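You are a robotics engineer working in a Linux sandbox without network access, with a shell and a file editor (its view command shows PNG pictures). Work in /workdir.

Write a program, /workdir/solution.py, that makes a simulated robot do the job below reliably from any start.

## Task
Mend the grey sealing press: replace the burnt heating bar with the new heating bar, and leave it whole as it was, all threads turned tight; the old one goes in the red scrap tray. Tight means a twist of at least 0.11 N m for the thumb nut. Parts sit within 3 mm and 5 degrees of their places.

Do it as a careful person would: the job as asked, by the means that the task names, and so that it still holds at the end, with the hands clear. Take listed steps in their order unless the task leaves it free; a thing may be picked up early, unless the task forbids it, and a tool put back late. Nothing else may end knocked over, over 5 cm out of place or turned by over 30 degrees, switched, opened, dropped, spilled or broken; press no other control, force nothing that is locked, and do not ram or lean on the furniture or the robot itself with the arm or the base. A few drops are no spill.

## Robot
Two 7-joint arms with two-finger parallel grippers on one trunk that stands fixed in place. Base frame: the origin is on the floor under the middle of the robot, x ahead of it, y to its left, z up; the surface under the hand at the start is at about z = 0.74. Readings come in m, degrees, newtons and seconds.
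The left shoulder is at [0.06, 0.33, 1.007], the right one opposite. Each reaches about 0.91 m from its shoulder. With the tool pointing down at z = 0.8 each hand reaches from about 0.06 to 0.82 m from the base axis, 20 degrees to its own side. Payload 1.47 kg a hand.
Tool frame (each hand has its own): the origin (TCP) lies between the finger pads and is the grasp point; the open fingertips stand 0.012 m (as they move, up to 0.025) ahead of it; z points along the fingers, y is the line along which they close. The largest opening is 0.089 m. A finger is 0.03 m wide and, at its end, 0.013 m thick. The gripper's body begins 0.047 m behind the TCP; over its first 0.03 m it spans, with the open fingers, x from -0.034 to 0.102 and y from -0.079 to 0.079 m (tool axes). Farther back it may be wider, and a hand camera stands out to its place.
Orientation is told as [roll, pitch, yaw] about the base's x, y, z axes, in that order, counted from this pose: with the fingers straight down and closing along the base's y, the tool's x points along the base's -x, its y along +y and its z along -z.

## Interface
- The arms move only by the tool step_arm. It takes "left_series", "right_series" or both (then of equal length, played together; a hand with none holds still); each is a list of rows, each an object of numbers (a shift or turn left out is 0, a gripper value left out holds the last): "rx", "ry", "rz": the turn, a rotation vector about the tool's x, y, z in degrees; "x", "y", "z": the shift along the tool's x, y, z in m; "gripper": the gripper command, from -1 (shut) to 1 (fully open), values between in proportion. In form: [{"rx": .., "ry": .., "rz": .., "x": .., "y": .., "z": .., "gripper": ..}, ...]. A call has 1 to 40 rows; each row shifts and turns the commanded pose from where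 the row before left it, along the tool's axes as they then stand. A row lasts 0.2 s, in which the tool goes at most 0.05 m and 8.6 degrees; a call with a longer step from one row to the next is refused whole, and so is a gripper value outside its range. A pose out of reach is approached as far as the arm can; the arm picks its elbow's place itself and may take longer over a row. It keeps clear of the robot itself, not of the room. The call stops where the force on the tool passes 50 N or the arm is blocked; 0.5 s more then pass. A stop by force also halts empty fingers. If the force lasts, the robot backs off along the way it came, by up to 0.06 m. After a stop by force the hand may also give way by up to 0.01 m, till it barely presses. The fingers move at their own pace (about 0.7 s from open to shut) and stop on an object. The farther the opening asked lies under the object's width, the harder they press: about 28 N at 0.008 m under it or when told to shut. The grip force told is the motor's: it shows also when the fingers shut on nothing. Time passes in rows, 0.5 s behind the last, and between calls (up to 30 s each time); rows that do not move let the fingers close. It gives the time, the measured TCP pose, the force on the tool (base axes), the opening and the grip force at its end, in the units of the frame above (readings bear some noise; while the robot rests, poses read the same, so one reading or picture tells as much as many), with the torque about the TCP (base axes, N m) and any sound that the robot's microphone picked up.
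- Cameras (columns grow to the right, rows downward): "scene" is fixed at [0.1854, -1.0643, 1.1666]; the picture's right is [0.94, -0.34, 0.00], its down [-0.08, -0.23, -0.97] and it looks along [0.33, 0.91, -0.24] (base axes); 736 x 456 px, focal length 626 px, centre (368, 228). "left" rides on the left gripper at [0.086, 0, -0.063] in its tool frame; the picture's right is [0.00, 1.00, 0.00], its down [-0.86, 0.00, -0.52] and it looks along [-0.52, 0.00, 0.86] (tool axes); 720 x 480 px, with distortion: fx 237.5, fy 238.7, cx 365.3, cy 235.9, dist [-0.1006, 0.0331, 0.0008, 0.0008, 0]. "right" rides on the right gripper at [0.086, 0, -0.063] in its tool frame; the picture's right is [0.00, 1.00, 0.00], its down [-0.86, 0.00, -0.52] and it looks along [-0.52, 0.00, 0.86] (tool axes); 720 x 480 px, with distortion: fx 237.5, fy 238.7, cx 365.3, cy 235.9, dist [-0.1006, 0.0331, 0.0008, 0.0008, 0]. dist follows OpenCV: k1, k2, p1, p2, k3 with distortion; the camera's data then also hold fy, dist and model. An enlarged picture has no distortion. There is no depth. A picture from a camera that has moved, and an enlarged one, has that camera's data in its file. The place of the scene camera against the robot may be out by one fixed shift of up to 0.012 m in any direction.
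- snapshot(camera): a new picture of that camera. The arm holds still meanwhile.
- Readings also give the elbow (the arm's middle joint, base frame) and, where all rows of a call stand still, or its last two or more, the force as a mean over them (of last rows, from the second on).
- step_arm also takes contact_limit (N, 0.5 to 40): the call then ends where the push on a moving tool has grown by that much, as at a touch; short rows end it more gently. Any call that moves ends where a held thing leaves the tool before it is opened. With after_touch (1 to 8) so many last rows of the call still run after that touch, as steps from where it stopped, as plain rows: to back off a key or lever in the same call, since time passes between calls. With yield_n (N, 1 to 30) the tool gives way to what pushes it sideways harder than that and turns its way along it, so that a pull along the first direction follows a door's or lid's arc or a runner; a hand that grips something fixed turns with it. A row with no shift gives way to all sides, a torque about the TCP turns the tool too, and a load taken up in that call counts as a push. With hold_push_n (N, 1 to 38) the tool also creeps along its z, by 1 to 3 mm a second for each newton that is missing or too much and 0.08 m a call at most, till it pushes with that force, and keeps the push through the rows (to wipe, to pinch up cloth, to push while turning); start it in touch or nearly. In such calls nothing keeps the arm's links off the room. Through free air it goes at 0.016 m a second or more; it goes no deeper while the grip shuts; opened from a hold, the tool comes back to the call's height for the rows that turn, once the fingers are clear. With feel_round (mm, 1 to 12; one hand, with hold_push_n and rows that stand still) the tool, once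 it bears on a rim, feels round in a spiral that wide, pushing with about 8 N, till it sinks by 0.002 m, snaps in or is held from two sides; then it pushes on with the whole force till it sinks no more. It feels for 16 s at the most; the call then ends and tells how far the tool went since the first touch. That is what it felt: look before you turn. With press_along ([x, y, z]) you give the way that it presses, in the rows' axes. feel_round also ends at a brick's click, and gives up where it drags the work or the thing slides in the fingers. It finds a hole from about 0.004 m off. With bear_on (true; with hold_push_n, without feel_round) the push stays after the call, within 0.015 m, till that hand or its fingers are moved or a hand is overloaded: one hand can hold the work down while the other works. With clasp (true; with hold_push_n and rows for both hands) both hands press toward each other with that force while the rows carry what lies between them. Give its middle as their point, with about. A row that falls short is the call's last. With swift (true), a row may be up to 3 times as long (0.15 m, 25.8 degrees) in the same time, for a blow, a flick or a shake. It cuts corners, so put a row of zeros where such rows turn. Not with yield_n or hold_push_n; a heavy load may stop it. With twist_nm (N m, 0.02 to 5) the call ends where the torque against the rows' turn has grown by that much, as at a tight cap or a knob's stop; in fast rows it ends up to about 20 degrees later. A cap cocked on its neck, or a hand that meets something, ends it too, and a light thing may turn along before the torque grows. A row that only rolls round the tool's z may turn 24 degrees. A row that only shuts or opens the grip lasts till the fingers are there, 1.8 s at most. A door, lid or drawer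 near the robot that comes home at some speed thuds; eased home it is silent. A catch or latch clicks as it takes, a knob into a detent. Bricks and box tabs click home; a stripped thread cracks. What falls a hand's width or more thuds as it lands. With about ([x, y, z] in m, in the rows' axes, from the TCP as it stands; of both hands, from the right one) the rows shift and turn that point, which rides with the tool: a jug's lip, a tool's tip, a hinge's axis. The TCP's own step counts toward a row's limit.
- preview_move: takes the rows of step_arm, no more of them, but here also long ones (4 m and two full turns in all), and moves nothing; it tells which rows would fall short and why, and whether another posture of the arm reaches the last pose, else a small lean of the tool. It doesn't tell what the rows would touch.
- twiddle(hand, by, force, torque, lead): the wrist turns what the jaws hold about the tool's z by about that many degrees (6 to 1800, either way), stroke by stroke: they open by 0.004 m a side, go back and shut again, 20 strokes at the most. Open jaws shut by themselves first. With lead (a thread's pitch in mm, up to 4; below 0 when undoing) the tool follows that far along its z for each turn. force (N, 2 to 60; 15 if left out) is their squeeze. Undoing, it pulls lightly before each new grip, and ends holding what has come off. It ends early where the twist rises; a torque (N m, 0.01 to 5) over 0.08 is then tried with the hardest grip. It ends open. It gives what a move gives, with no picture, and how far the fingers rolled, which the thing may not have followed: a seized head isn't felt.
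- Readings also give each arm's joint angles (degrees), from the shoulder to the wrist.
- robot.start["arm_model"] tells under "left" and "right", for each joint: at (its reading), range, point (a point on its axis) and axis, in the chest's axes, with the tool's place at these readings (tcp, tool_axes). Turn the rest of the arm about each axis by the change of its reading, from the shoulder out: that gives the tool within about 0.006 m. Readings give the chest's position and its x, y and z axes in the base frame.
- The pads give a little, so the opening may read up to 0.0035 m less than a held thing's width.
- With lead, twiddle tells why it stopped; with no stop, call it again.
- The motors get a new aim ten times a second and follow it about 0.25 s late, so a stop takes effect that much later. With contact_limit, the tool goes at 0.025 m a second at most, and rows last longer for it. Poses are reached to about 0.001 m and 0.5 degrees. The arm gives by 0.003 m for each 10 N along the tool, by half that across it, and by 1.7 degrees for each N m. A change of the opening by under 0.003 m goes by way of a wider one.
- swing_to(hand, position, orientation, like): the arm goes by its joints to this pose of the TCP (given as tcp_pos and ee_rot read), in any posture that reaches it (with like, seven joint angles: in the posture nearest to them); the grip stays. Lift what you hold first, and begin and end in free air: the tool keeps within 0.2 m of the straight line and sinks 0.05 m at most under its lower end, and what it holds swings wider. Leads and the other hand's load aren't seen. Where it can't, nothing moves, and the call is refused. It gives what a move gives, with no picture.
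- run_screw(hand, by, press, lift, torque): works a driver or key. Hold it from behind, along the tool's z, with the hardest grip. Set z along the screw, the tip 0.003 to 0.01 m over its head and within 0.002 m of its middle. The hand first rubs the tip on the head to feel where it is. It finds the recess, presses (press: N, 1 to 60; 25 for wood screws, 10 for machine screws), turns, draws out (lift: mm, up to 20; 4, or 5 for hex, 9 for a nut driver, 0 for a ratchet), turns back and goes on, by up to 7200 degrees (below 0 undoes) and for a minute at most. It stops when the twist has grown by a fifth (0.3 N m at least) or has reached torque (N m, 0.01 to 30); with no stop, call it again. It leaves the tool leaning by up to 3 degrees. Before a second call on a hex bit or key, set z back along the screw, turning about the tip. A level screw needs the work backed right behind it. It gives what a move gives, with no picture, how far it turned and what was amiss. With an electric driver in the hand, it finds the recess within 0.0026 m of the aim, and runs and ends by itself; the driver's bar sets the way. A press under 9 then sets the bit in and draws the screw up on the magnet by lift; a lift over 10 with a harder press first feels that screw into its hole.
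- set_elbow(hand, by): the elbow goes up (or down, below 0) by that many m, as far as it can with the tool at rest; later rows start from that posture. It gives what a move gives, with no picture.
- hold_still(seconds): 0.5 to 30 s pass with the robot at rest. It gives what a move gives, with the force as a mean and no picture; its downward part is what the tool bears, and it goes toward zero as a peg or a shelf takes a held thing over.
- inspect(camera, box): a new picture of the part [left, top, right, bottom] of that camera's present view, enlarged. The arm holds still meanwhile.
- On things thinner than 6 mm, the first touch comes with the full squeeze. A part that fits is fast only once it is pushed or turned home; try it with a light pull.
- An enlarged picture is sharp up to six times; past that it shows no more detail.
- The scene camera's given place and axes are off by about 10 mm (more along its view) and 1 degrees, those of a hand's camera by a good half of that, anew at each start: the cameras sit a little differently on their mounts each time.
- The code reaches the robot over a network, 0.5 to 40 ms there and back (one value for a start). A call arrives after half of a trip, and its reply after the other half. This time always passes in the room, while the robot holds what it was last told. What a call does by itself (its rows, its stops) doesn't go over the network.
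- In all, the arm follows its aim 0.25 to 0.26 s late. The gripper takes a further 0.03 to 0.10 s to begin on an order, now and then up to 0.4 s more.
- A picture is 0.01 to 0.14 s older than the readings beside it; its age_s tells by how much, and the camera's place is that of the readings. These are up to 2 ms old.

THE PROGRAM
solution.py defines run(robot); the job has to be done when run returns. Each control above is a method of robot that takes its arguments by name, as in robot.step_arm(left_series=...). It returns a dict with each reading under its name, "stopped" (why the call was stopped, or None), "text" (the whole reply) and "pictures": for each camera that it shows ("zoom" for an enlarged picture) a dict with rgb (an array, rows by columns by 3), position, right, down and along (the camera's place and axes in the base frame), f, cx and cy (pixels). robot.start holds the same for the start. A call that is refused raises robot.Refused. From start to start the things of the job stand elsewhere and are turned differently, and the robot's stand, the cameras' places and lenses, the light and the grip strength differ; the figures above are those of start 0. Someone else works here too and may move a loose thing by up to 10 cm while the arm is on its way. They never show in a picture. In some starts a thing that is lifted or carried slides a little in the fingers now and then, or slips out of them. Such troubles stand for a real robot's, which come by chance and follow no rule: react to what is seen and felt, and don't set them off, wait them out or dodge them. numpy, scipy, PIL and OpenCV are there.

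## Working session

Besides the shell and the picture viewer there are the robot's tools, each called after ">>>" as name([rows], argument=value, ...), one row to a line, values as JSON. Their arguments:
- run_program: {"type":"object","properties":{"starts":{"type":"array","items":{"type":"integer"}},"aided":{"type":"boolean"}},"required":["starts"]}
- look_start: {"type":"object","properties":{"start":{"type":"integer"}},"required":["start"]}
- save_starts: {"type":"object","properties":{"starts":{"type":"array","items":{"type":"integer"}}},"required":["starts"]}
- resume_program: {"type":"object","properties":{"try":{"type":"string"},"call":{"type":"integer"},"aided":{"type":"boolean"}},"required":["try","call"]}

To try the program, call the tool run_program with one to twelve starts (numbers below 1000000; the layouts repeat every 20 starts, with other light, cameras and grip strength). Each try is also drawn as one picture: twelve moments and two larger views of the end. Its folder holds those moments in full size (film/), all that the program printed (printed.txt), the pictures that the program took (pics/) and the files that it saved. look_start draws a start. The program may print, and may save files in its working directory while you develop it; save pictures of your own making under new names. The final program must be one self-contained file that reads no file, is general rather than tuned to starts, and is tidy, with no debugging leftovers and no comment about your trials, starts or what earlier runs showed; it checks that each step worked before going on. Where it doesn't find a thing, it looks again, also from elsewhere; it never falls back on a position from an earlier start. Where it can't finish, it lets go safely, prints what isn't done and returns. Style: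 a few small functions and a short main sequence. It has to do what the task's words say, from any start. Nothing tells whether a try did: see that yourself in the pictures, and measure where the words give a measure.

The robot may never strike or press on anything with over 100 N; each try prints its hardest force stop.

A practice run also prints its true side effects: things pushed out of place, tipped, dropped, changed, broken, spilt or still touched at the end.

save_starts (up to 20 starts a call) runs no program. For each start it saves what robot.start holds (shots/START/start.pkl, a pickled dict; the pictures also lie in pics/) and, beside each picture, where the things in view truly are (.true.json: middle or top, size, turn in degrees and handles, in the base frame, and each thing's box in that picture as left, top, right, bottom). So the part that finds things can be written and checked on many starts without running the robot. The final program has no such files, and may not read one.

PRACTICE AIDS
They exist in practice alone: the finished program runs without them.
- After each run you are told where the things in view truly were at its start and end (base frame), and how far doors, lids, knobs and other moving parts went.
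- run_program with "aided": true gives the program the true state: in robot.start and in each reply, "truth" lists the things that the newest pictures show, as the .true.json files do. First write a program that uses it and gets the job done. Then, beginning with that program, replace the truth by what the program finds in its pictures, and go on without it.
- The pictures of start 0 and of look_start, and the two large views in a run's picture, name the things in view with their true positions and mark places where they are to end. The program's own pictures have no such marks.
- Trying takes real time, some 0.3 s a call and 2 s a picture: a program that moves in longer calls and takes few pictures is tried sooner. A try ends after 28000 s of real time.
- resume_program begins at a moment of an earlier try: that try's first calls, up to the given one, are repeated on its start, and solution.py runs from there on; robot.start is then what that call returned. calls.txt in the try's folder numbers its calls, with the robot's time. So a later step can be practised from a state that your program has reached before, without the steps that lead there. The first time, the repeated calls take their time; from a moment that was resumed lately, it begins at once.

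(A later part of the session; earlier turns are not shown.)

```bash
cd /workdir; ls; cat mk.sh; wc -l src/*.py; cat src/a_geom.py src/b_view.py
```

```text
dev
ev.sh
lg.sh
m.png
m_scene0.png
m_scene1.png
mk.sh
mont.py
pics
runs
shots
solution.py
src
src_018
src_023
src_024
src_029
src_031pre
start0
summ.py
xmk.sh
#!/bin/bash
cd /workdir; cat src/[a-z]_*.py > solution.py; [ "$1" = final ] || cat dev/hook.py >> solution.py; python -m pyflakes solution.py 2>/dev/null; python -m py_compile solution.py && wc -l solution.py; rm -rf __pycache__
   72 src/a_geom.py
  249 src/b_view.py
  162 src/c_parts.py
  214 src/d_hand.py
  656 src/e_job.py
 1353 total
"""Replaces the burnt heating bar of the sealing press.

The press is a stack: body, heating bar on two pins, cloth cover on two studs, two thumb nuts, arm in its forks.
The parts are found with the hand cameras, which are calibrated on their own fingers, and are seated by touch.
"""
import itertools
from dataclasses import dataclass

import cv2
import numpy as np
from scipy.spatial.transform import Rotation

UP = np.array([0.0, 0.0, 1.0])
TABLE = 0.74
RANDOM = np.random.default_rng(0)


# ---------------------------------------------------------------- poses (4 x 4 matrices)

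def pose(x=0.0, y=0.0, z=0.0, yaw=0.0):
    return rigid([x, y, z], Rotation.from_euler("z", yaw, degrees=True).as_matrix())


def rigid(position, axes):
    return np.vstack([np.column_stack([axes, position]), [0, 0, 0, 1]])


def nudge(step):
    """The pose for a shift and a rotation vector."""
    return rigid(step[:3], Rotation.from_rotvec(step[3:]).as_matrix())


def leaning(roll=0.0, pitch=0.0):
    return nudge(np.radians([0, 0, 0, roll, pitch, 0]))


def levelled(frame):
    return pose(*frame[:3, 3], yaw_of(frame))


def between(a, b):
    """The shift and rotation vector that lead from pose a to pose b, in a's axes."""
    change = np.linalg.inv(a) @ b
    return np.r_[change[:3, 3], Rotation.from_matrix(change[:3, :3]).as_rotvec()]


def stages(start, end, pace, turn):
    """Poses on the straight way to an end, at most pace (m) and turn (degrees) apart."""
    way = between(start, end)
    count = int(max(np.linalg.norm(way[:3]) / pace, np.degrees(np.linalg.norm(way[3:])) / turn)) + 1
    return [start @ nudge(way * (i + 1) / count) for i in range(count)]


def carried(frame, points):
    return np.asarray(points) @ frame[:3, :3].T + frame[:3, 3]


def yaw_of(frame):
    return np.degrees(np.arctan2(frame[1, 0], frame[0, 0]))


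def apart(a, b):
    """The level distance between two poses."""
    return np.linalg.norm(a[:2, 3] - b[:2, 3])


def unit(vectors):
    return vectors / np.linalg.norm(vectors, axis=-1, keepdims=True)


def lattice(xs, ys, zs):
    return np.array([(x, y, z) for x in xs for y in ys for z in zs], float)


# ---------------------------------------------------------------- pictures

SHADES = {  # each is low on the bare bench and near 1 on its material
    "brass": lambda r, g, b: (g - b) / np.clip(g, 0.3, 0.8) / 0.6,
    "cloth": lambda r, g, b: np.minimum((r - b) / (r + 0.1), 2 * (g - b) / (g + 0.1)) / 0.36,
    "red": lambda r, g, b: (r - 1.3 * g) / (r + 0.1) / 0.35,
    "black": lambda r, g, b: (0.66 - np.maximum(r, g)) / 0.4,
    "pale": lambda r, g, b: (g - 0.8) / 0.6,
    "dim": lambda r, g, b: (1.1 - r) / 0.6,
    "green": lambda r, g, b: (g - r) / (g + 0.1) / 0.04,
}


def bench_colour(rgb):
    pixels = rgb.reshape(-1, 3).astype(float)
    grey = (pixels.max(axis=1) < 1.25 * pixels.min(axis=1)) & (pixels.min(axis=1) > 0.6 * np.median(pixels))
    return np.median(pixels[grey], axis=0)


class View:
    """An undistorted picture, white-balanced on the bench, and its camera's pose."""

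    def __init__(self, picture, camera, tint):
        self.rgb = (picture["rgb"] / tint).astype(np.float32)
        self.camera, self.eye = camera, camera[:3, 3]
        self.focal = picture["f"]
        self.centre = np.array([picture["cx"], picture["cy"]]) - 0.5
        self.clear = np.ones(self.rgb.shape[:2], np.float32)

    def pixels(self, points):
        local = carried(np.linalg.inv(self.camera), points)
        return (self.centre + self.focal * local[..., :2] / np.maximum(local[..., 2:], 0.005)).astype(np.float32)

    def hide(self, points):
        cv2.fillConvexPoly(self.clear, cv2.convexHull(self.pixels(points).astype(np.int32)), 0)

    def colours(self, points):
        """The colours at a 2-D array of points, and which of these are in sight."""
        at = self.pixels(points)
        rgb, clear = (cv2.remap(layer, at, None, cv2.INTER_LINEAR) for layer in (self.rgb, self.clear))
        return rgb, clear > 0.99

    def shade(self, name, points):
        rgb, seen = self.colours(points)
        return np.clip(SHADES[name](*np.moveaxis(rgb, -1, 0)), 0, 1), seen


def mean_shade(shade, views, points):
    """A shade at a 2-D array of points, as the mean of the views that see each."""
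    values, seen = zip(*(view.shade(shade, points) for view in views))
    return np.sum(np.multiply(values, seen), axis=0) / np.maximum(np.sum(seen, axis=0, dtype=np.float32), 1)


# ---------------------------------------------------------------- fits to close pictures

@dataclass
class Outline:
    """Points on an edge, run anticlockwise round a shade."""
    shade: str
    points: np.ndarray
    tangents: np.ndarray
    wall: float = 0.0  # the height of the side below the edge
    rounding: float = 0.0  # the radius by which the surface stands off from the points


def lines(shade, segments, **options):
    segments = np.array(segments, float)
    points = np.concatenate([np.linspace(start, end, 24) for start, end in segments])
    return Outline(shade, points, np.repeat(unit(segments[:, 1] - segments[:, 0]), 24, axis=0), **options)


def sides(shade, back, front, y, z, **options):
    return lines(shade, [[(back, -y, z), (front, -y, z)], [(front, y, z), (back, y, z)]], **options)


def ends(shade, back, front, y, z, **options):
    return lines(shade, [[(back, y, z), (back, -y, z)], [(front, -y, z), (front, y, z)]], **options)


def ring(x, radius, z, count):
    angles = np.linspace(0, 2 * np.pi, count, endpoint=False)
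    return np.column_stack([x + radius * np.cos(angles), radius * np.sin(angles), np.full(count, z)])


def circle(shade, x, radius, z, **options):
    return Outline(shade, ring(x, radius, z, 32), np.cross(UP, ring(0, 1, 0, 32)), **options)


def edges(outline, frame, view, reach):
    """Look across the outline for its edge: the points in sight, the ways across, the offsets, the contrasts."""
    points, tangents = carried(frame, outline.points), outline.tangents @ frame[:3, :3].T
    facing = np.sum(np.cross(tangents, frame[:3, 2]) * (view.eye - points), axis=1) > 0
    points = points - np.outer(facing * outline.wall, frame[:3, 2])
    across = unit(np.cross(points - view.eye, tangents))
    points = points + outline.rounding * across
    offsets = np.linspace(-1.5 * reach, 1.5 * reach, 61)
    profile, seen = view.shade(outline.shade, points[:, None] + offsets[:, None] * across[:, None])
    fall = cv2.filter2D(profile, -1, np.array([[1, 2, 2, 1, 0, -1, -2, -2, -1]]) / 6)[:, 10:-10]
    near = fall >= 0.7 * fall.max(axis=1, keepdims=True)
    near &= np.abs(np.arange(41) - fall.argmax(axis=1)[:, None]) < 8
    offset = np.sum(near * fall * offsets[10:-10], axis=1) / np.maximum(np.sum(near * fall, axis=1), 1e-6)
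    seen = seen[:, 10:-10].all(axis=1)
    return points[seen], across[seen], offset[seen], fall.max(axis=1)[seen]


def agreement(outlines, frame, views):
    """The share of its points in sight that lie on an edge, as the mean of the outlines."""
    shares = []
    for outline in outlines:
        _, _, offset, contrast = map(np.concatenate, zip(*(edges(outline, frame, view, 0.002) for view in views)))
        shares.append(np.sum((np.abs(offset) < 0.0009) & (contrast > 0.08)) / max(len(offset), 16))
    return np.mean(shares)


def fit(outlines, views, start, freedom, reach):
    """Shift and turn a frame, by about its freedom (m, degrees), till its outlines lie on edges within reach."""
    stiffness = 0.0003 / np.maximum(np.r_[freedom[:3], np.radians(freedom[3:])], 1e-7)
    frame = start
    for reach in np.r_[reach, np.geomspace(reach, 0.001, 6), 0.001]:
        found = [edges(outline, frame, view, reach) for view in views for outline in outlines]
        points, across, offset, contrast = map(np.concatenate, zip(*found))
        slopes = np.hstack([across @ frame[:3, :3], np.cross(points - frame[:3, 3], across) @ frame[:3, :3]])
        step = np.zeros(6)
        for scale in (1.0, 0.5, 0.25, 0.15, 0.15):
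            miss = offset - slopes @ step
            weight = np.clip(contrast / 0.2, 0, 1) / (1 + (miss / (scale * reach)) ** 2)
            step = np.linalg.solve(slopes.T * weight @ slopes + np.diag(stiffness ** 2),
                                   slopes.T * weight @ offset - stiffness ** 2 * between(start, frame))
        frame = frame @ nudge(step)
    return frame


def best_fit(outlines, views, start, freedom):
    """Of the fits to nearer and to farther edges, the one that agrees best."""
    frames = [fit(outlines, views, start, freedom, reach) for reach in (0.002, 0.005, 0.01)]
    return max(frames, key=lambda frame: agreement(outlines, frame, views))


def roughness(views, frame, half_side):
    """How much the brightness varies from millimetre to millimetre over a square, in the calmest view."""
    span = np.arange(-half_side, half_side, 0.001)
    points = carried(frame, lattice(span, span, [0])).reshape(len(span), -1, 3)
    return min(np.hypot(*np.gradient(np.log(view.colours(points)[0][..., 0] + 0.02))).mean() for view in views)


def likeness(marks, views, positions, axes):
    """How well the views show all of the marks, for each of many frames."""
    contrasts = []
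    for shade, on, off in marks:
        points = positions[:, None] + np.vstack([on, off]) @ axes.transpose(0, 2, 1)
        values = mean_shade(shade, views, points)
        contrasts.append(values[:, :len(on)].mean(axis=1) - values[:, len(on):].mean(axis=1))
    return np.prod(np.maximum(contrasts, 0.01), axis=0) ** (1 / len(marks))


def home_in(marks, views, guess, overhang):
    """The likeliest frame for marks that may slope, found by drawing ever closer samples: its score and the frame."""
    mean = np.r_[guess[:3, 3], np.radians(yaw_of(guess)), 0]
    spread = np.diag(np.r_[[0.005 + 0.1 * overhang] * 3, 0.013 / (overhang + 0.013), 0.2] ** 2)
    for count in (6000, 3000, *[600] * 12):
        samples = RANDOM.multivariate_normal(mean, spread, count)
        samples[:, 4] = np.clip(samples[:, 4], -0.7, 0.7)
        samples[:, 2] = np.maximum(samples[:, 2], TABLE + overhang * np.abs(np.sin(samples[:, 4])))
        scores = likeness(marks, views, samples[:, :3], Rotation.from_euler("ZY", samples[:, 3:]).as_matrix())
        best = np.argsort(scores)[-40:]
        mean, spread = samples[best].mean(axis=0), 1.5 * np.cov(samples[best].T)
    return scores[best].mean(), rigid(mean[:3], Rotation.from_euler("ZY", mean[3:]).as_matrix())


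# ---------------------------------------------------------------- charts of the bench, from wide pictures

CELL = 0.002
GRID = np.array([lattice([x], np.arange(-0.56, 0.44, CELL), [0]) for x in np.arange(0.24, 0.78, CELL)])


def distances(point):
    return np.linalg.norm(GRID[..., :2] - point[:2], axis=-1)


def cells_of(points):
    return np.round((points - GRID[0, 0])[..., :2] / CELL).astype(np.int32)


def read_off(chart, points):
    rows, columns = np.clip(cells_of(points), 0, np.array(chart.shape) - 1).T
    return chart[rows, columns]


def covered(points):
    """A chart of what lies within the hull of some points."""
    hull = cv2.convexHull(cells_of(points)[:, ::-1].copy())
    return cv2.fillConvexPoly(np.zeros(GRID.shape[:2], np.uint8), hull, 1) > 0


def widened(chart, margin):
    return cv2.dilate(chart.astype(np.float32), np.ones([2 * round(margin / CELL) + 1] * 2))


def clearance(free):
    """A chart of how far it is to the nearest cell that is not free."""
    return cv2.distanceTransform(np.pad(np.uint8(free), 1), cv2.DIST_L2, 5)[1:-1, 1:-1] * CELL


def shifted(chart, offsets):
    """For each offset, the chart as read that far from each of its cells."""
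    cells = np.round(offsets[:, :2] / CELL).astype(int)
    margin, (rows, columns) = np.abs(cells).max(), chart.shape
    padded = np.pad(chart, margin)
    return [padded[i:i + rows, j:j + columns] for i, j in cells + margin]


def best_frame(score, yaws, z):
    """The highest score in the charts that a function gives for some yaws, and its frame."""
    best, cell, yaw = max((chart.max(), chart.argmax(), yaw) for yaw, chart in zip(yaws, map(score, yaws)))
    return best, pose(*GRID.reshape(-1, 3)[cell, :2], z, yaw)


def search(marks, period, views, z, bias, contrast=1.0):
    """Where something that lies at a height shows all of its marks best: the score and the frame."""
    charts = [mean_shade(shade, views, GRID + UP * (z + on[0, 2])) for shade, on, _ in marks]

    def mean(chart, yaw, points):
        return sum(shifted(chart, carried(pose(yaw=yaw), points))) / len(points)

    def score(yaw):
        contrasts = [mean(chart, yaw, on) - mean(chart, yaw, off) for chart, (_, on, off) in zip(charts, marks)]
        return np.min(contrasts, axis=0) / contrast + bias

    return best_frame(score, range(0, period, 3) if period > 90 else [0], z)


def bare_table(views):
    """Charts of where the grey bench lies bare, and the wooden table beside it."""
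    bench, wood = np.zeros((2, *GRID.shape[:2]), bool)
    for view in views:
        rgb, seen = view.colours(GRID + UP * TABLE)
        r, g, b = np.moveaxis(cv2.GaussianBlur(rgb, (0, 0), 1) + 0.01, -1, 0)
        smooth = np.hypot(*np.gradient(np.log(g))) < 0.02
        bench |= wide_patches(seen & smooth & (np.abs(r / b - 1) < 0.12) & (g > 0.7))
        wood |= wide_patches(seen & (np.abs(r / g - 1.25) < 0.22) & (np.abs(b / g - 0.65) < 0.18) & (g > 0.55))
    return bench, wood


def wide_patches(chart):
    opened = cv2.morphologyEx(chart.astype(np.uint8), cv2.MORPH_OPEN, np.ones((7, 7)))
    _, labels, stats, _ = cv2.connectedComponentsWithStats(opened, connectivity=4)
    return (labels > 0) & (stats[labels, cv2.CC_STAT_AREA] * CELL ** 2 > 0.015)
```

```bash
cd /workdir; cat src/c_parts.py
```

```text
# ---------------------------------------------------------------- the parts

@dataclass(eq=False)
class Lie:
    """How a part looks when it has fallen on its side or back, in a frame under its middle."""
    roll: int  # from upright
    width: float
    contrast: float  # the likeness to expect of its marks
    marks: list


@dataclass(eq=False)
class Shape:
    """A part's looks and measures, in a frame at the middle of its underside whose x runs along it."""
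    outlines: list  # edges to fit in close pictures
    marks: list  # a shade, points that have it and points that don't: to find the part in wide pictures
    sights: list  # x and radius of what the close pictures take in
    extent: tuple  # back, front, half width, height
    period: int = 180  # it looks the same after a turn by so many degrees
    trust: float = 0.8  # the agreement of its outlines that shows it to be there, upright
    width: float = 0.0  # between the fingers
    grip: float = 0.03  # the TCP's height when it is grasped
    play: float = 0.0  # on its seat
    lies: tuple = ()

    def spine(self):
        back, front, half_width, _ = self.extent
        return lattice(np.linspace(back + half_width, front - half_width, 21), [0], [0])

    def flanks(self):
        back, front, half_width, _ = self.extent
        return lattice(np.linspace(back, front, 2 + int((front - back) / 0.02)), (-half_width, half_width), [0])

    def turns(self):
        return [pose(yaw=yaw) for yaw in range(0, 360, self.period)]

    def misfit(self, frame, goal):
        """How far its ends are from where they should be."""
        tips = self.spine()[[0, -1]]
        gaps = [carried(frame @ turn, tips) - carried(goal, tips) for turn in self.turns()]
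        return np.linalg.norm(gaps, axis=-1).max(axis=1).min()


@dataclass(eq=False)
class Part:
    name: str
    shape: Shape
    levels: tuple  # the heights at which it may stand
    support: "Part" = None  # what it belongs on in the end
    place: np.ndarray = None  # and where, in the frame of that
    frame: np.ndarray = None  # where it was last seen
    lie: Lie = None  # how it lay then, if not upright
    parking: np.ndarray = None  # where it is to lie meanwhile
    tried: tuple = ()  # poses at which the fingers have failed to get it

    def seat(self):
        return self.support.frame @ self.place

    def goal(self):
        return self.seat() if self.parking is None else self.parking

    def aloft(self):
        """Whether it lies on the press, or on something else that is high."""
        return self.frame[2, 3] > TABLE + 0.02

    def opening(self):
        return (self.lie or self.shape).width + 0.014

    def repeats(self, at):
        """How often about the same pose has been tried."""
        return sum(np.linalg.norm((at - old)[:3, 3]) < 0.005 and abs(at[:, 0] @ old[:, 0]) > 0.9 for old in self.tried)


def corners(frame, extent):
    back, front, half_width, height = extent
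    return carried(frame, lattice((back, front), (-half_width, half_width), (0, height)))


def spot(x, radius, margin, z):
    return "brass", ring(x, radius, z, 6), ring(x, radius + margin, z, 10)


def eyelet(x):
    return "brass", ring(x, 0.003, 0.009, 6), lattice(np.linspace(0.6 * x, 0.88 * x, 4), [0], [0.009])


def strip(shade, back, front, y, z):
    xs = np.linspace(back + 0.005, front - 0.005, 7)
    beside = lattice(xs, (-y - 0.008, y + 0.008), [z])
    beyond = lattice((back - 0.008, front + 0.008), np.linspace(-y, y, 5), [z])
    return shade, lattice(xs, (0.005 - y, y - 0.005), [z]), np.vstack([beside, beyond])


def band(shade, back, front, y, z, middle=0.0):
    """Like a strip, but with its points close to the edges."""
    xs, ys = np.linspace(back + 0.003, front - 0.003, 7), middle + y * np.array([-0.6, 0.6])
    beside = lattice(xs, (middle - y - 0.004, middle + y + 0.004), [z])
    beyond = lattice((back - 0.005, front + 0.005), ys, [z])
    return shade, lattice(xs, ys, [z]), np.vstack([beside, beyond])


def joined(mark, on, off):
    return mark[0], np.vstack([mark[1], on]), np.vstack([mark[2], off])


BODY = 0.792  # the top of the press's body, whose frame lies there, with x toward the forks
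PIN, STUD, FORK = 0.082, 0.116, 0.17  # along the press
NUT_TIGHT, NUT_LOOSE, ARM_SEAT = 0.003, 0.008, 0.012  # above the body
HANDLE, KNURL = dict(wall=0.008, rounding=0.0087), dict(wall=0.0102, rounding=0.0007)
TABS = (-0.122, -0.108, 0.108, 0.122)  # along the cover

ARM = Shape(
    outlines=[sides("black", -0.135, -0.07, 0.01, 0.0371, **HANDLE),
              ends("black", -0.141, -0.064, 0.009, 0.0371, **HANDLE)],
    marks=[strip("black", -0.147, -0.057, 0.018, 0.04),
           ("green", lattice(np.linspace(-0.03, 0.12, 8), (-0.006, 0.006), [0.033]), ring(-0.2, 0.02, 0.033, 8))],
    sights=[(-0.1, 0.055)], extent=(-0.15, 0.185, 0.019, 0.045), period=360, trust=0.72, width=0.031, grip=0.034,
    lies=(Lie(180, 0.036, 0.7, [band("black", -0.148, -0.11, 0.018, 0.015), band("red", -0.095, 0.095, 0.0095, 0.042)]),
          *(Lie(90 * side, 0.042, 0.6, [band("black", -0.148, -0.057, 0.014, 0.028, -side * 0.01),
                                        band("green", -0.05, 0.185, 0.012, 0.03, -side * 0.005)]) for side in (-1, 1))))
COVER = Shape(
    outlines=[sides("cloth", -0.093, 0.093, 0.0115, 0.0117), ends("cloth", -0.0978, 0.0978, 0.009, 0.0117)],
    marks=[strip("cloth", -0.098, 0.098, 0.012, 0.012)],
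    sights=[(-0.085, 0.035), (0.085, 0.035)], extent=(-0.129, 0.129, 0.013, 0.012),
    trust=0.88, width=0.0253, grip=0.0275, play=0.0015,
    lies=(Lie(180, 0.025, 0.95, [band("cloth", -0.096, 0.096, 0.009, 0.007)]),
          Lie(90, 0.012, 0.5, [joined(band("pale", -0.098, 0.098, 0.006, 0.025),
                                      lattice(TABS, [0.0048], [0.024]), lattice(TABS, [-0.0048], [0.024]))])))
NEW_BAR, OLD_BAR = (Shape(
    outlines=[circle("brass", x, 0.005, 0.0094) for x in (-PIN, PIN)],
    marks=[eyelet(-PIN), eyelet(PIN), strip(shade, -0.07, 0.07, 0.008, 0.009)],
    sights=[(-PIN, 0.02), (PIN, 0.02)], extent=(-0.092, 0.092, 0.007, 0.009), width=0.0139, grip=0.027, play=0.001,
    lies=(Lie(90, 0.014, 0.6, [band(shade, -0.092, 0.092, 0.006, 0.011)]),)) for shade in ("pale", "dim"))
NUT = Shape(
    outlines=[circle("brass", 0, 0.0106, 0.0148, **KNURL)],
    marks=[spot(0, 0.006, 0.016, 0.012)],
    sights=[(0, 0.025)], extent=(-0.012, 0.012, 0.012, 0.016), period=10, trust=0.65, width=0.0225, grip=0.0315,
    lies=(Lie(180, 0.023, 0.8, [("brass", ring(0, 0.01, 0.006, 16), ring(0, 0.0155, 0.006, 16))]),
          Lie(90, 0.023, 0.8, [("brass",
                                np.vstack([lattice((-0.004, 0, 0.004), (-0.0098, 0.0098), [0.011]),
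                                           lattice([0.0095], (-0.006, 0, 0.006), [0.011])]),
                                np.vstack([lattice((-0.0095, 0.0155), (-0.007, 0, 0.007), [0.011]),
                                           lattice([0], (-0.015, 0.015), [0.011]),
                                           lattice([0.0105], (-0.011, 0.011), [0.011])]))])))
TRAY = Shape(
    outlines=[sides("red", -0.105, 0.105, 0.0424, 0.021, wall=0.016),
              ends("red", -0.1224, 0.1224, 0.028, 0.021, wall=0.016)],
    marks=[strip("red", -0.125, 0.125, 0.046, 0.015)],
    sights=[(-0.085, 0.07), (0.085, 0.07)], extent=(-0.123, 0.123, 0.043, 0.022))
PINS = Shape(  # what shows where the press stands when it is bare
    outlines=[circle("brass", x, 0.002, 0.006, wall=0.006) for x in (-PIN, PIN)],
    marks=[spot(x, 0.001, 0.007, 0.003) for x in (-PIN, PIN)],
    sights=NEW_BAR.sights, extent=NEW_BAR.extent)
NUTS = Shape(  # and when its nuts are on
    outlines=[circle("brass", x, 0.0106, NUT_TIGHT + 0.0148, **KNURL) for x in (-STUD, STUD)],
    marks=[spot(x, 0.006, 0.016, NUT_TIGHT + 0.012) for x in (-STUD, STUD)],
    sights=[(-STUD, 0.025), (STUD, 0.025)], extent=COVER.extent)
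PRESS_BLOCKS = ((-0.148, 0.187, 0.041, 0), (-0.135, -0.095, 0.049, -0.015),  # body, knob
                (0.157, 0.187, 0.028, 0.047), (-0.119, -0.113, 0.003, 0.012), (0.113, 0.119, 0.003, 0.012))  # forks, studs
CARD, TRAY_FLOOR = (-0.06, 0.06, 0.025, 0.012), (-0.118, 0.118, 0.038, 0.004)
```

```bash
cd /workdir; cat src/d_hand.py; cat dev/hook.py
```

```text
# ---------------------------------------------------------------- the hands

class Trouble(Exception):
    """A step did not work."""


OPEN = 0.089
TIP = 0.0265  # the fingertips' reach past the TCP, when they are nearly shut
KNUCKLE = 0.058  # how far the fingers' links stand out to each side, just above the TCP
REACH = 0.705  # from the shoulder, level, at the height of travel
TRAVEL = 0.90  # the TCP's height at which the fingers clear everything on the bench
HOME_JOINTS = [-22, -31, 0, 130, 0, 81, -142]
TOOL_AXES = np.array([-1, 1, -1, -1, 1, -1])  # a hand's frame here has z up and x the way its camera looks
CAMERA_AXES = Rotation.from_matrix([[0, 0.8559, 0.5172], [1, 0, 0], [0, 0.5172, -0.8559]])
MOUNT = rigid([-0.086, 0, 0.063], CAMERA_AXES.as_matrix())
WIDE_BOX, FINGER_BOXES = (120, 0, 600, 320), ((20, 260, 350, 480), (380, 260, 710, 480))
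FINGER_EDGES = np.array([  # the silhouette of one open finger, as its camera sees it
    [(-16.41, 51.11, 2.45), (-15.96, 51.36, -9.05)], [(-8.83, 57.82, 26.06), (-8.15, 58.2, 8.06)],
    [(-15.63, 51.18, -10.12), (-15.57, 46.99, -10.18)], [(-10.99, 44.56, -10.9), (10.99, 44.32, -10.43)],
    [(13.86, 44.34, -6.0), (13.85, 44.33, 22.0)], [(-8.9, 70.98, 41.74), (-9.04, 64.12, 35.11)]]) / 1000
FINGERS = [lines("black", FINGER_EDGES), lines("black", FINGER_EDGES[:, ::-1] * [1, -1, 1])]


def gripper_underside(opening):
    """Points on what of a hand may meet things below it, in its frame."""
    along, pad = np.linspace(-0.015, 0.015, 4), opening / 2
    half = np.vstack([
        lattice(along, (pad, pad + 0.007), [-TIP]), lattice(along, [pad + 0.014], [-0.017]),  # finger
        lattice((-0.01, 0.01), np.linspace(0.03, KNUCKLE, 4), [0.012]),  # links
        lattice((-0.007, 0.007), (0.07, 0.088), [0.044]), lattice((-0.025, 0.025), (0.01, 0.03, 0.05), [0.047]),  # body
        lattice((-0.108, -0.09, -0.07, 0.057), [0.015], [0.066]),  # camera
        lattice(4 * along, (0.02, 0.06), (0.14, 0.2))])  # wrist
    return np.vstack([half, half * [1, -1, 1]])


class Hand:
    def __init__(self, robot, side):
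        self.robot, self.side, self.sign = robot, side, 1 if side == "left" else -1
        self.shoulder = np.array([0.06, 0.33 * self.sign])
        self.lens = robot.start["pictures"][side]
        self.mount, self.tint = MOUNT, None
        self.part, self.held, self.thickness = None, None, None  # what it holds, its frame in the hand's, the opening
        self.read(robot.start)
        self.aim = self.pose

    def read(self, reply):
        position, angles, self.force, self.width, self.joints = (
            np.array(reply[f"{self.side}_{name}"])
            for name in ("tcp_pos", "ee_rot", "contact_force", "gripper_width", "joint angles"))
        self.pose = rigid(position, Rotation.from_euler("xyz", angles, degrees=True).as_matrix())

    def play(self, steps, **options):
        """Play steps (shift and rotation vector each); returns why they were stopped, if they were."""
        rows = [dict(zip(("x", "y", "z", "rx", "ry", "rz"), (np.r_[s[:3], np.degrees(s[3:])] * TOOL_AXES).tolist()))
                for s in steps]
        reply = self.robot.step_arm(**{f"{self.side}_series": rows}, **options)
        self.read(reply)
        for step in steps:
            self.aim = self.aim @ nudge(step)
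        if reply["stopped"] or "hold_push_n" in options:
            self.aim = self.pose
        if self.part and self.width < 0.4 * self.thickness:
            lost, self.part, self.aim = self.part, None, self.pose
            lost.frame = self.pose @ self.held
            raise Trouble(f"the {lost.name} slipped out of the {self.side} hand")
        return reply["stopped"]

    def grip(self, width):
        self.read(self.robot.step_arm(**{f"{self.side}_series": [{"gripper": 2 * width / OPEN - 1}]}))

    def grips(self, part):
        return abs(self.width - part.shape.width) < 0.004

    def take(self, part, frame):
        """Shut the fingers on a part that has a frame."""
        if self.width > part.shape.width + 0.002 or part.lie:
            self.grip(0)
        if self.width < 0.005 or not (part.lie or self.grips(part)):
            raise Trouble(f"the fingers missed the {part.name}")
        self.part, self.thickness = part, self.width
        self.held = np.linalg.inv(rigid(self.pose[:3, 3], self.aim[:3, :3])) @ frame
        self.held[1, 3] = 0

    def rest(self):
        self.read(self.robot.hold_still(seconds=0.5))

    def slide(self, *targets, pace=0.04, roll=8.0, **options):
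        """Go straight from pose to pose, by pace (m) or roll (degrees) a row; returns why it was stopped, if it was."""
        path = [self.aim]
        for target in targets:
            way = between(path[-1], target)
            turn = roll if np.abs(way[:5]).max() < 1e-6 else min(roll, 8.0)
            path += stages(path[-1], target, pace, turn)
        steps = [between(a, b) for a, b in zip(path, path[1:])]
        for first in range(0, len(steps), 40):
            if stopped := self.play(steps[first:first + 40], **options):
                return stopped
        return None

    def go(self, *targets, **options):
        stopped = self.slide(*targets, **options)
        if stopped or np.linalg.norm(between(self.pose, targets[-1])[:3]) > 0.008:
            self.aim = self.pose
            raise Trouble(f"the {self.side} hand fell short: {stopped or 'out of reach'}")

    def settle(self, target, within=0.0005):
        """Go to a pose nearby, and take out what the joints' friction leaves."""
        for _ in range(6):
            self.go(target, pace=0.01)
            miss = between(self.pose, target)
            if max(np.abs(miss[:3]).max(), 0.1 * abs(miss[5])) < within:
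                break
            self.aim = self.aim @ nudge(0.5 * between(self.aim, self.pose))

    def wind(self, frame):
        """A yaw, counted the way in which this wrist can turn far."""
        return (self.sign * yaw_of(frame) + 30) % 360 - 30

    def span(self, points):
        """How far the arm stretches to have its wrist over points; far across the chest it needs more."""
        across = np.maximum(-self.sign * points[..., 1] - 0.18, 0)
        return np.linalg.norm(points[..., :2] - self.shoulder, axis=-1) + across

    def reach(self, frame):
        return self.span(carried(frame, 0.2 * UP))

    def nearest(self, frame):
        """A pose, drawn toward the shoulder till it is in easy reach."""
        return pose(*unit(self.shoulder - frame[:2, 3]) * max(0, self.reach(frame) + 0.015 - REACH)) @ frame

    def reaches(self, frame):
        return self.reach(frame) < REACH + 0.03

    def strain(self, frame):
        reach = self.reach(frame)
        return max(reach, 0.7 - reach) + (not self.reaches(frame)) + abs(self.wind(frame) - 80) / 4000

    def rise(self):
        if self.aim[2, 3] < TRAVEL - 0.005:
            self.go(pose(z=TRAVEL - self.aim[2, 3]) @ self.aim, pace=0.02)

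    def route(self, target):
        """Poses that lead to a target and make wide turns well short of what stands behind the press."""
        first, last = (np.array([min(end[0, 3], 0.5), *end[1:3, 3], self.wind(end)]) for end in (self.aim, target))
        turn = abs(last[3] - first[3])
        stations = np.linspace(first, last, 2 + int(turn / 150)) if turn > 30 else []
        return [pose(x, y, z, self.sign * wind) for x, y, z, wind in stations] + [target]

    def travel(self, target):
        """Rise and cross over to above a pose."""
        self.rise()
        target = pose(z=max(0, TRAVEL - target[2, 3])) @ target
        if np.linalg.norm(between(self.aim, target)) > 0.005:
            self.go(*self.route(target))
            self.aim = self.aim @ nudge(0.3 * between(self.aim, self.pose))

    def withdraw(self):
        """Go aside, and there bring back an elbow that has wandered."""
        home = pose(0.36, 0.45 * self.sign, 1.06, 60 * self.sign)
        self.travel(home)
        if abs(self.joints[2]) > 20:
            try:
                self.read(self.robot.swing_to(hand=self.side, position=home[:3, 3].tolist(),
                                              orientation=[0, 0, yaw_of(home)], like=HOME_JOINTS))
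            except self.robot.Refused:
                self.read(self.robot.set_elbow(hand=self.side, by=-0.15))
            self.aim = self.pose

    def picture(self, box):
        picture = self.robot.inspect(camera=self.side, box=[int(side) for side in box])["pictures"]["zoom"]
        axes = Rotation.from_matrix(np.column_stack([picture[name] for name in ("right", "down", "along")]))
        self.pose = rigid(self.pose[:3, 3], axes.as_matrix() @ MOUNT[:3, :3].T)
        return picture

    def calibrate(self, station):
        """Find how the camera sits on the hand from its open fingers, seen against two backgrounds."""
        pictures = [self.picture(box) for box in FINGER_BOXES]
        self.travel(station)
        self.rest()
        self.tint = bench_colour(self.picture(WIDE_BOX)["rgb"])
        views = [View(picture, MOUNT, self.tint) for picture in pictures + [self.picture(box) for box in FINGER_BOXES]]
        fingers = pose()
        for reach in (0.012, 0.002):
            fingers = fit(FINGERS, views, fingers, [0.01] * 3 + [2] * 3, reach)
        if agreement(FINGERS, fingers, views) < 0.75:
            raise Trouble(f"the {self.side} camera does not make out its fingers")
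        self.mount = np.linalg.inv(fingers) @ MOUNT

    def view(self, box):
        """An enlarged picture of a box of the camera's view, with what the gripper hides marked."""
        view = View(self.picture(box), self.pose @ self.mount, self.tint)
        pad, tip = self.width / 2, 0.027 - 22 * (self.width / 2) ** 2.36
        blocks = [lattice((-0.034, 0.1), (-0.06, 0.06), (0.047, 0.06))]
        for side in (-1, 1):
            blocks.append(lattice((-0.016, 0.016), (side * pad, side * (pad + 0.011)), (-tip, 0.047)))
            blocks.append(lattice((-0.016, 0.016), (side * (pad + 0.005), side * (pad + 0.03)), (0.037 - tip, 0.047)))
        for block in blocks:
            view.hide(carried(self.pose, block))
        return view

    def close_views(self, shape, frame, sights):
        """Enlarged views of places along a part."""
        self.rest()
        views = []
        for along, radius in sights:
            x, y, depth = carried(np.linalg.inv(self.pose @ self.mount) @ frame, [along, 0, shape.extent[3]])
            spread = (x * x + y * y) / depth ** 2
            scale = self.lens["f"] * (1 + self.lens["dist"][0] * spread + self.lens["dist"][1] * spread ** 2) / depth
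            half = np.clip(scale * radius * np.sqrt(1 + spread), 40, 240) * np.array([1.5, 1])
            middle = np.clip([self.lens["cx"] + scale * x, self.lens["cy"] + scale * y], half, [720, 480] - half)
            views.append(self.view([*(middle - half), *(middle + half)]))
        return views


# ---- dev hook
import pickle, builtins, traceback
_log = open('log.txt', 'w')
def log(*a): builtins.print(*a, file=_log, flush=True)
def print(*a): log('PRINT', *a); builtins.print(f"[#{Spy.me.n}]", *a)
np.set_printoptions(precision=4, suppress=True, linewidth=200)
class Spy:
    def __init__(s, robot): Spy.me = s; s.robot, s.start, s.Refused, s.n, s.pics, s.last, s.tag, s.truth, s.fits = robot, robot.start, robot.Refused, 0, [], robot.start, '', {}, []; s.drop, s.drops = False, 0; s.rng = np.random.default_rng(int(robot.start['pictures'].get('left', {'rgb': np.zeros(1)})['rgb'].sum()))
    def __getattr__(s, name):
        def call(**k):
            if s.drop and name == 'step_arm':
                s.drop = False; key = next(a for a in k if 'series' in a); rows = [dict(r) for r in k[key][:s.rng.integers(len(k[key])) + 1]]
                rows[-1]['gripper'] = 2 * (s.last[key[:-7] + '_gripper_width'] + 0.008) / OPEN - 1
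                s.n += 1; s.robot.step_arm(**{key: rows}); k = {key: [{'gripper': -1}]}; print('INJECTED DROP after row', len(rows))
            s.n += 1; r = getattr(s.robot, name)(**k)
            if 'time_s' in r: s.last = r
            if r.get('truth'): s.truth = r['truth']
            if name == 'inspect':
                r['pictures']['zoom']['idx'] = len(s.pics); pic = dict(r['pictures']['zoom']); pic.pop('rgb'); side = k['camera']
                s.pics.append(dict(pic, n=s.n, tag=s.tag, side=side, box=k['box'], p=s.last.get(side + '_tcp_pos'), rot=s.last.get(side + '_ee_rot'), w=s.last.get(side + '_gripper_width'), truth=r.get('truth')))
            elif name == 'swing_to': log(f"  #{s.n} SWING {k['hand']}", r[k['hand'] + '_joint angles'], r[k['hand'] + '_tcp_pos'])
            elif name == 'step_arm':
                side = 'left' if 'left_series' in k else 'right'; g = lambda n: np.array(r[side + '_' + n]); rows = k[side + '_series']
                opt = {a: b for a, b in k.items() if 'series' not in a}
                extra = [l[:160] for l in r['text'].split('\n') if not l.startswith(('left_', 'right_', 'chest', 'time', 'stopped')) and 'joints allow' not in l]
                log(f"  #{s.n} t={r['time_s']} {side[0]} {len(rows)}{' g' if 'gripper' in rows[0] else ''} {opt or ''} p={g('tcp_pos')} r={g('ee_rot')} F={g('contact_force')} Tz={g('torque')[2]} w={g('gripper_width')} q={g('joint angles')[:3]} {'STOP ' + r['stopped'][:90] if r['stopped'] else ''} {extra or ''}")
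            return r
        return call
def _fmt(f): return f"{(f[:3, 3] * 1000).round(1)} {Rotation.from_matrix(f[:3, :3]).as_euler('xyz', degrees=True).round(1)}"
_view_init = View.__init__
def _vi(self, picture, camera, tint): _view_init(self, picture, camera, tint); self.idx, self.tint, self.hidden = picture['idx'], tint, []
View.__init__ = _vi
_hide = View.hide
def _hd(self, points): _hide(self, points); self.hidden.append(points)
View.hide = _hd
_fit = fit
def fit(outlines, views, start, freedom, reach):
    frame = _fit(outlines, views, start, freedom, reach); s = Spy.me
    name = next((k for k, v in globals().items() if isinstance(v, Shape) and v.outlines is outlines), 'FINGERS')
    want = dict(ARM='cloth cover|press arm', COVER='cloth cover', NEW_BAR='new heating bar', OLD_BAR='burnt heating bar', NUT='thumb nut', TRAY='red scrap tray', PINS='grey press body', NUTS='thumb nut').get(name, '').split('|')
    tr = [t for t in s.truth if t['name'] in want and 'centre' in t]
    log(f"FIT {len(s.fits)} {name} {'hand' if freedom is IN_FINGERS else 'flat' if freedom is FLAT else 'loose'} {_fmt(frame)} moved {(between(start, frame)[:3] * 1000).round(1)} agree {[round(float(agreement([o], frame, views)), 2) for o in outlines]}", [(t['centre'], t['yaw'], t['tilt']) for t in tr])
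    s.fits.append(dict(name=name, start=start, frame=frame, freedom=freedom, n=s.n, views=[(v.idx, v.camera, v.tint, v.hidden) for v in views], truth=s.truth))
    return frame
def _name_of(marks):
    for k, v in globals().items():
        if isinstance(v, Shape):
            if v.marks is marks: return k
            for l in v.lies:
                if l.marks is marks: return f'{k}/{l.roll}'
_cands = candidates
def candidates(bench, part, views, fallen, barred):
    r = list(_cands(bench, part, views, fallen, barred))
    log('SEARCH', part.name, [v.idx for v in views], ' | '.join('%.2f %s %s %d' % (s, l and l.roll, (f[:3, 3] * 1000).round().astype(int), yaw_of(f)) for s, f, l in sorted(r, key=lambda c: -c[0])[:3]))
    return r
_home = home_in
def home_in(marks, views, guess, overhang):
    r = _home(marks, views, guess, overhang); s = Spy.me
    log('HOME', _name_of(marks), '%.2f' % r[0], _fmt(r[1]), [v.idx for v in views])
    s.fits.append(dict(name='HOME ' + _name_of(marks), start=guess, frame=r[1], freedom=None, n=s.n, views=[(v.idx, v.camera, v.tint, v.hidden) for v in views], truth=s.truth))
    return r
def _truth_of(part):
    want = part.name.replace('scrap tray', 'red scrap tray')
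    return [(t['centre'], t['yaw'], t['tilt']) for t in Spy.me.truth if t['name'] == want and 'centre' in t]
def _wrap(name):
    f = globals()[name]
    def g(*a, **k):
        log(f"STEP {name} #{Spy.me.n} t={Spy.me.last['time_s']}", [(x.name + (f' lie {x.lie.roll}' if x.lie else '') + ('' if x.frame is None else ' ' + _fmt(x.frame))) if isinstance(x, Part) else x.side if isinstance(x, Hand) else _fmt(x) for x in a if isinstance(x, (Part, Hand)) or (isinstance(x, np.ndarray) and x.shape == (4, 4))])
        r = f(*a, **k)
        if name == 'peer': log('PEER', _fmt(r[0]), r[1] and r[1].roll, _truth_of(a[2]))
        if name == 'choose_parking': log('PARK', _fmt(r))
        return r
    globals()[name] = g
for _n in ('move', 'put', 'pick', 'screw_down', 'peer', 'rake', 'hand_over', 'lay_aside', 'choose_parking'): _wrap(_n)
_plan = plan_parking
def plan_parking(bench, parts):
    pickle.dump(dict(grey=bench.grey, wood=bench.wood, bay=bench.bay, ground=bench.ground, frames=[p.frame for p in (bench.press, bench.tray, *bench.parts)]), open('chart.pkl', 'wb'))
    _plan(bench, parts)
DROP = {'press arm': 0.6, 'cloth cover': 0.5, 'new heating bar': 0.6, 'burnt heating bar': 0.0, 'thumb nut': 0.0}
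_carry, _seen = carry, set()
def carry(bench, hand, target):
    s = Spy.me; key = (id(hand.part), hand.part.parking is None)
    if key not in _seen and s.rng.random() < DROP.get(hand.part.name, 0): s.drop = True
    _seen.add(key)
    try: _carry(bench, hand, target)
    finally: s.drop = False
_run = run
def run(robot):
    s = Spy(robot)
    if not all(k in s.start.get('pictures', {}) for k in ('left', 'right')):
        s.start = dict(s.start, pictures={k: robot.snapshot(camera=k)['pictures'][k] for k in ('left', 'right')})
    try: _run(s)
    except Exception: log(traceback.format_exc()); raise
    finally: pickle.dump(s.pics, open('pics.pkl', 'wb')); pickle.dump(s.fits, open('fits.pkl', 'wb'))
```

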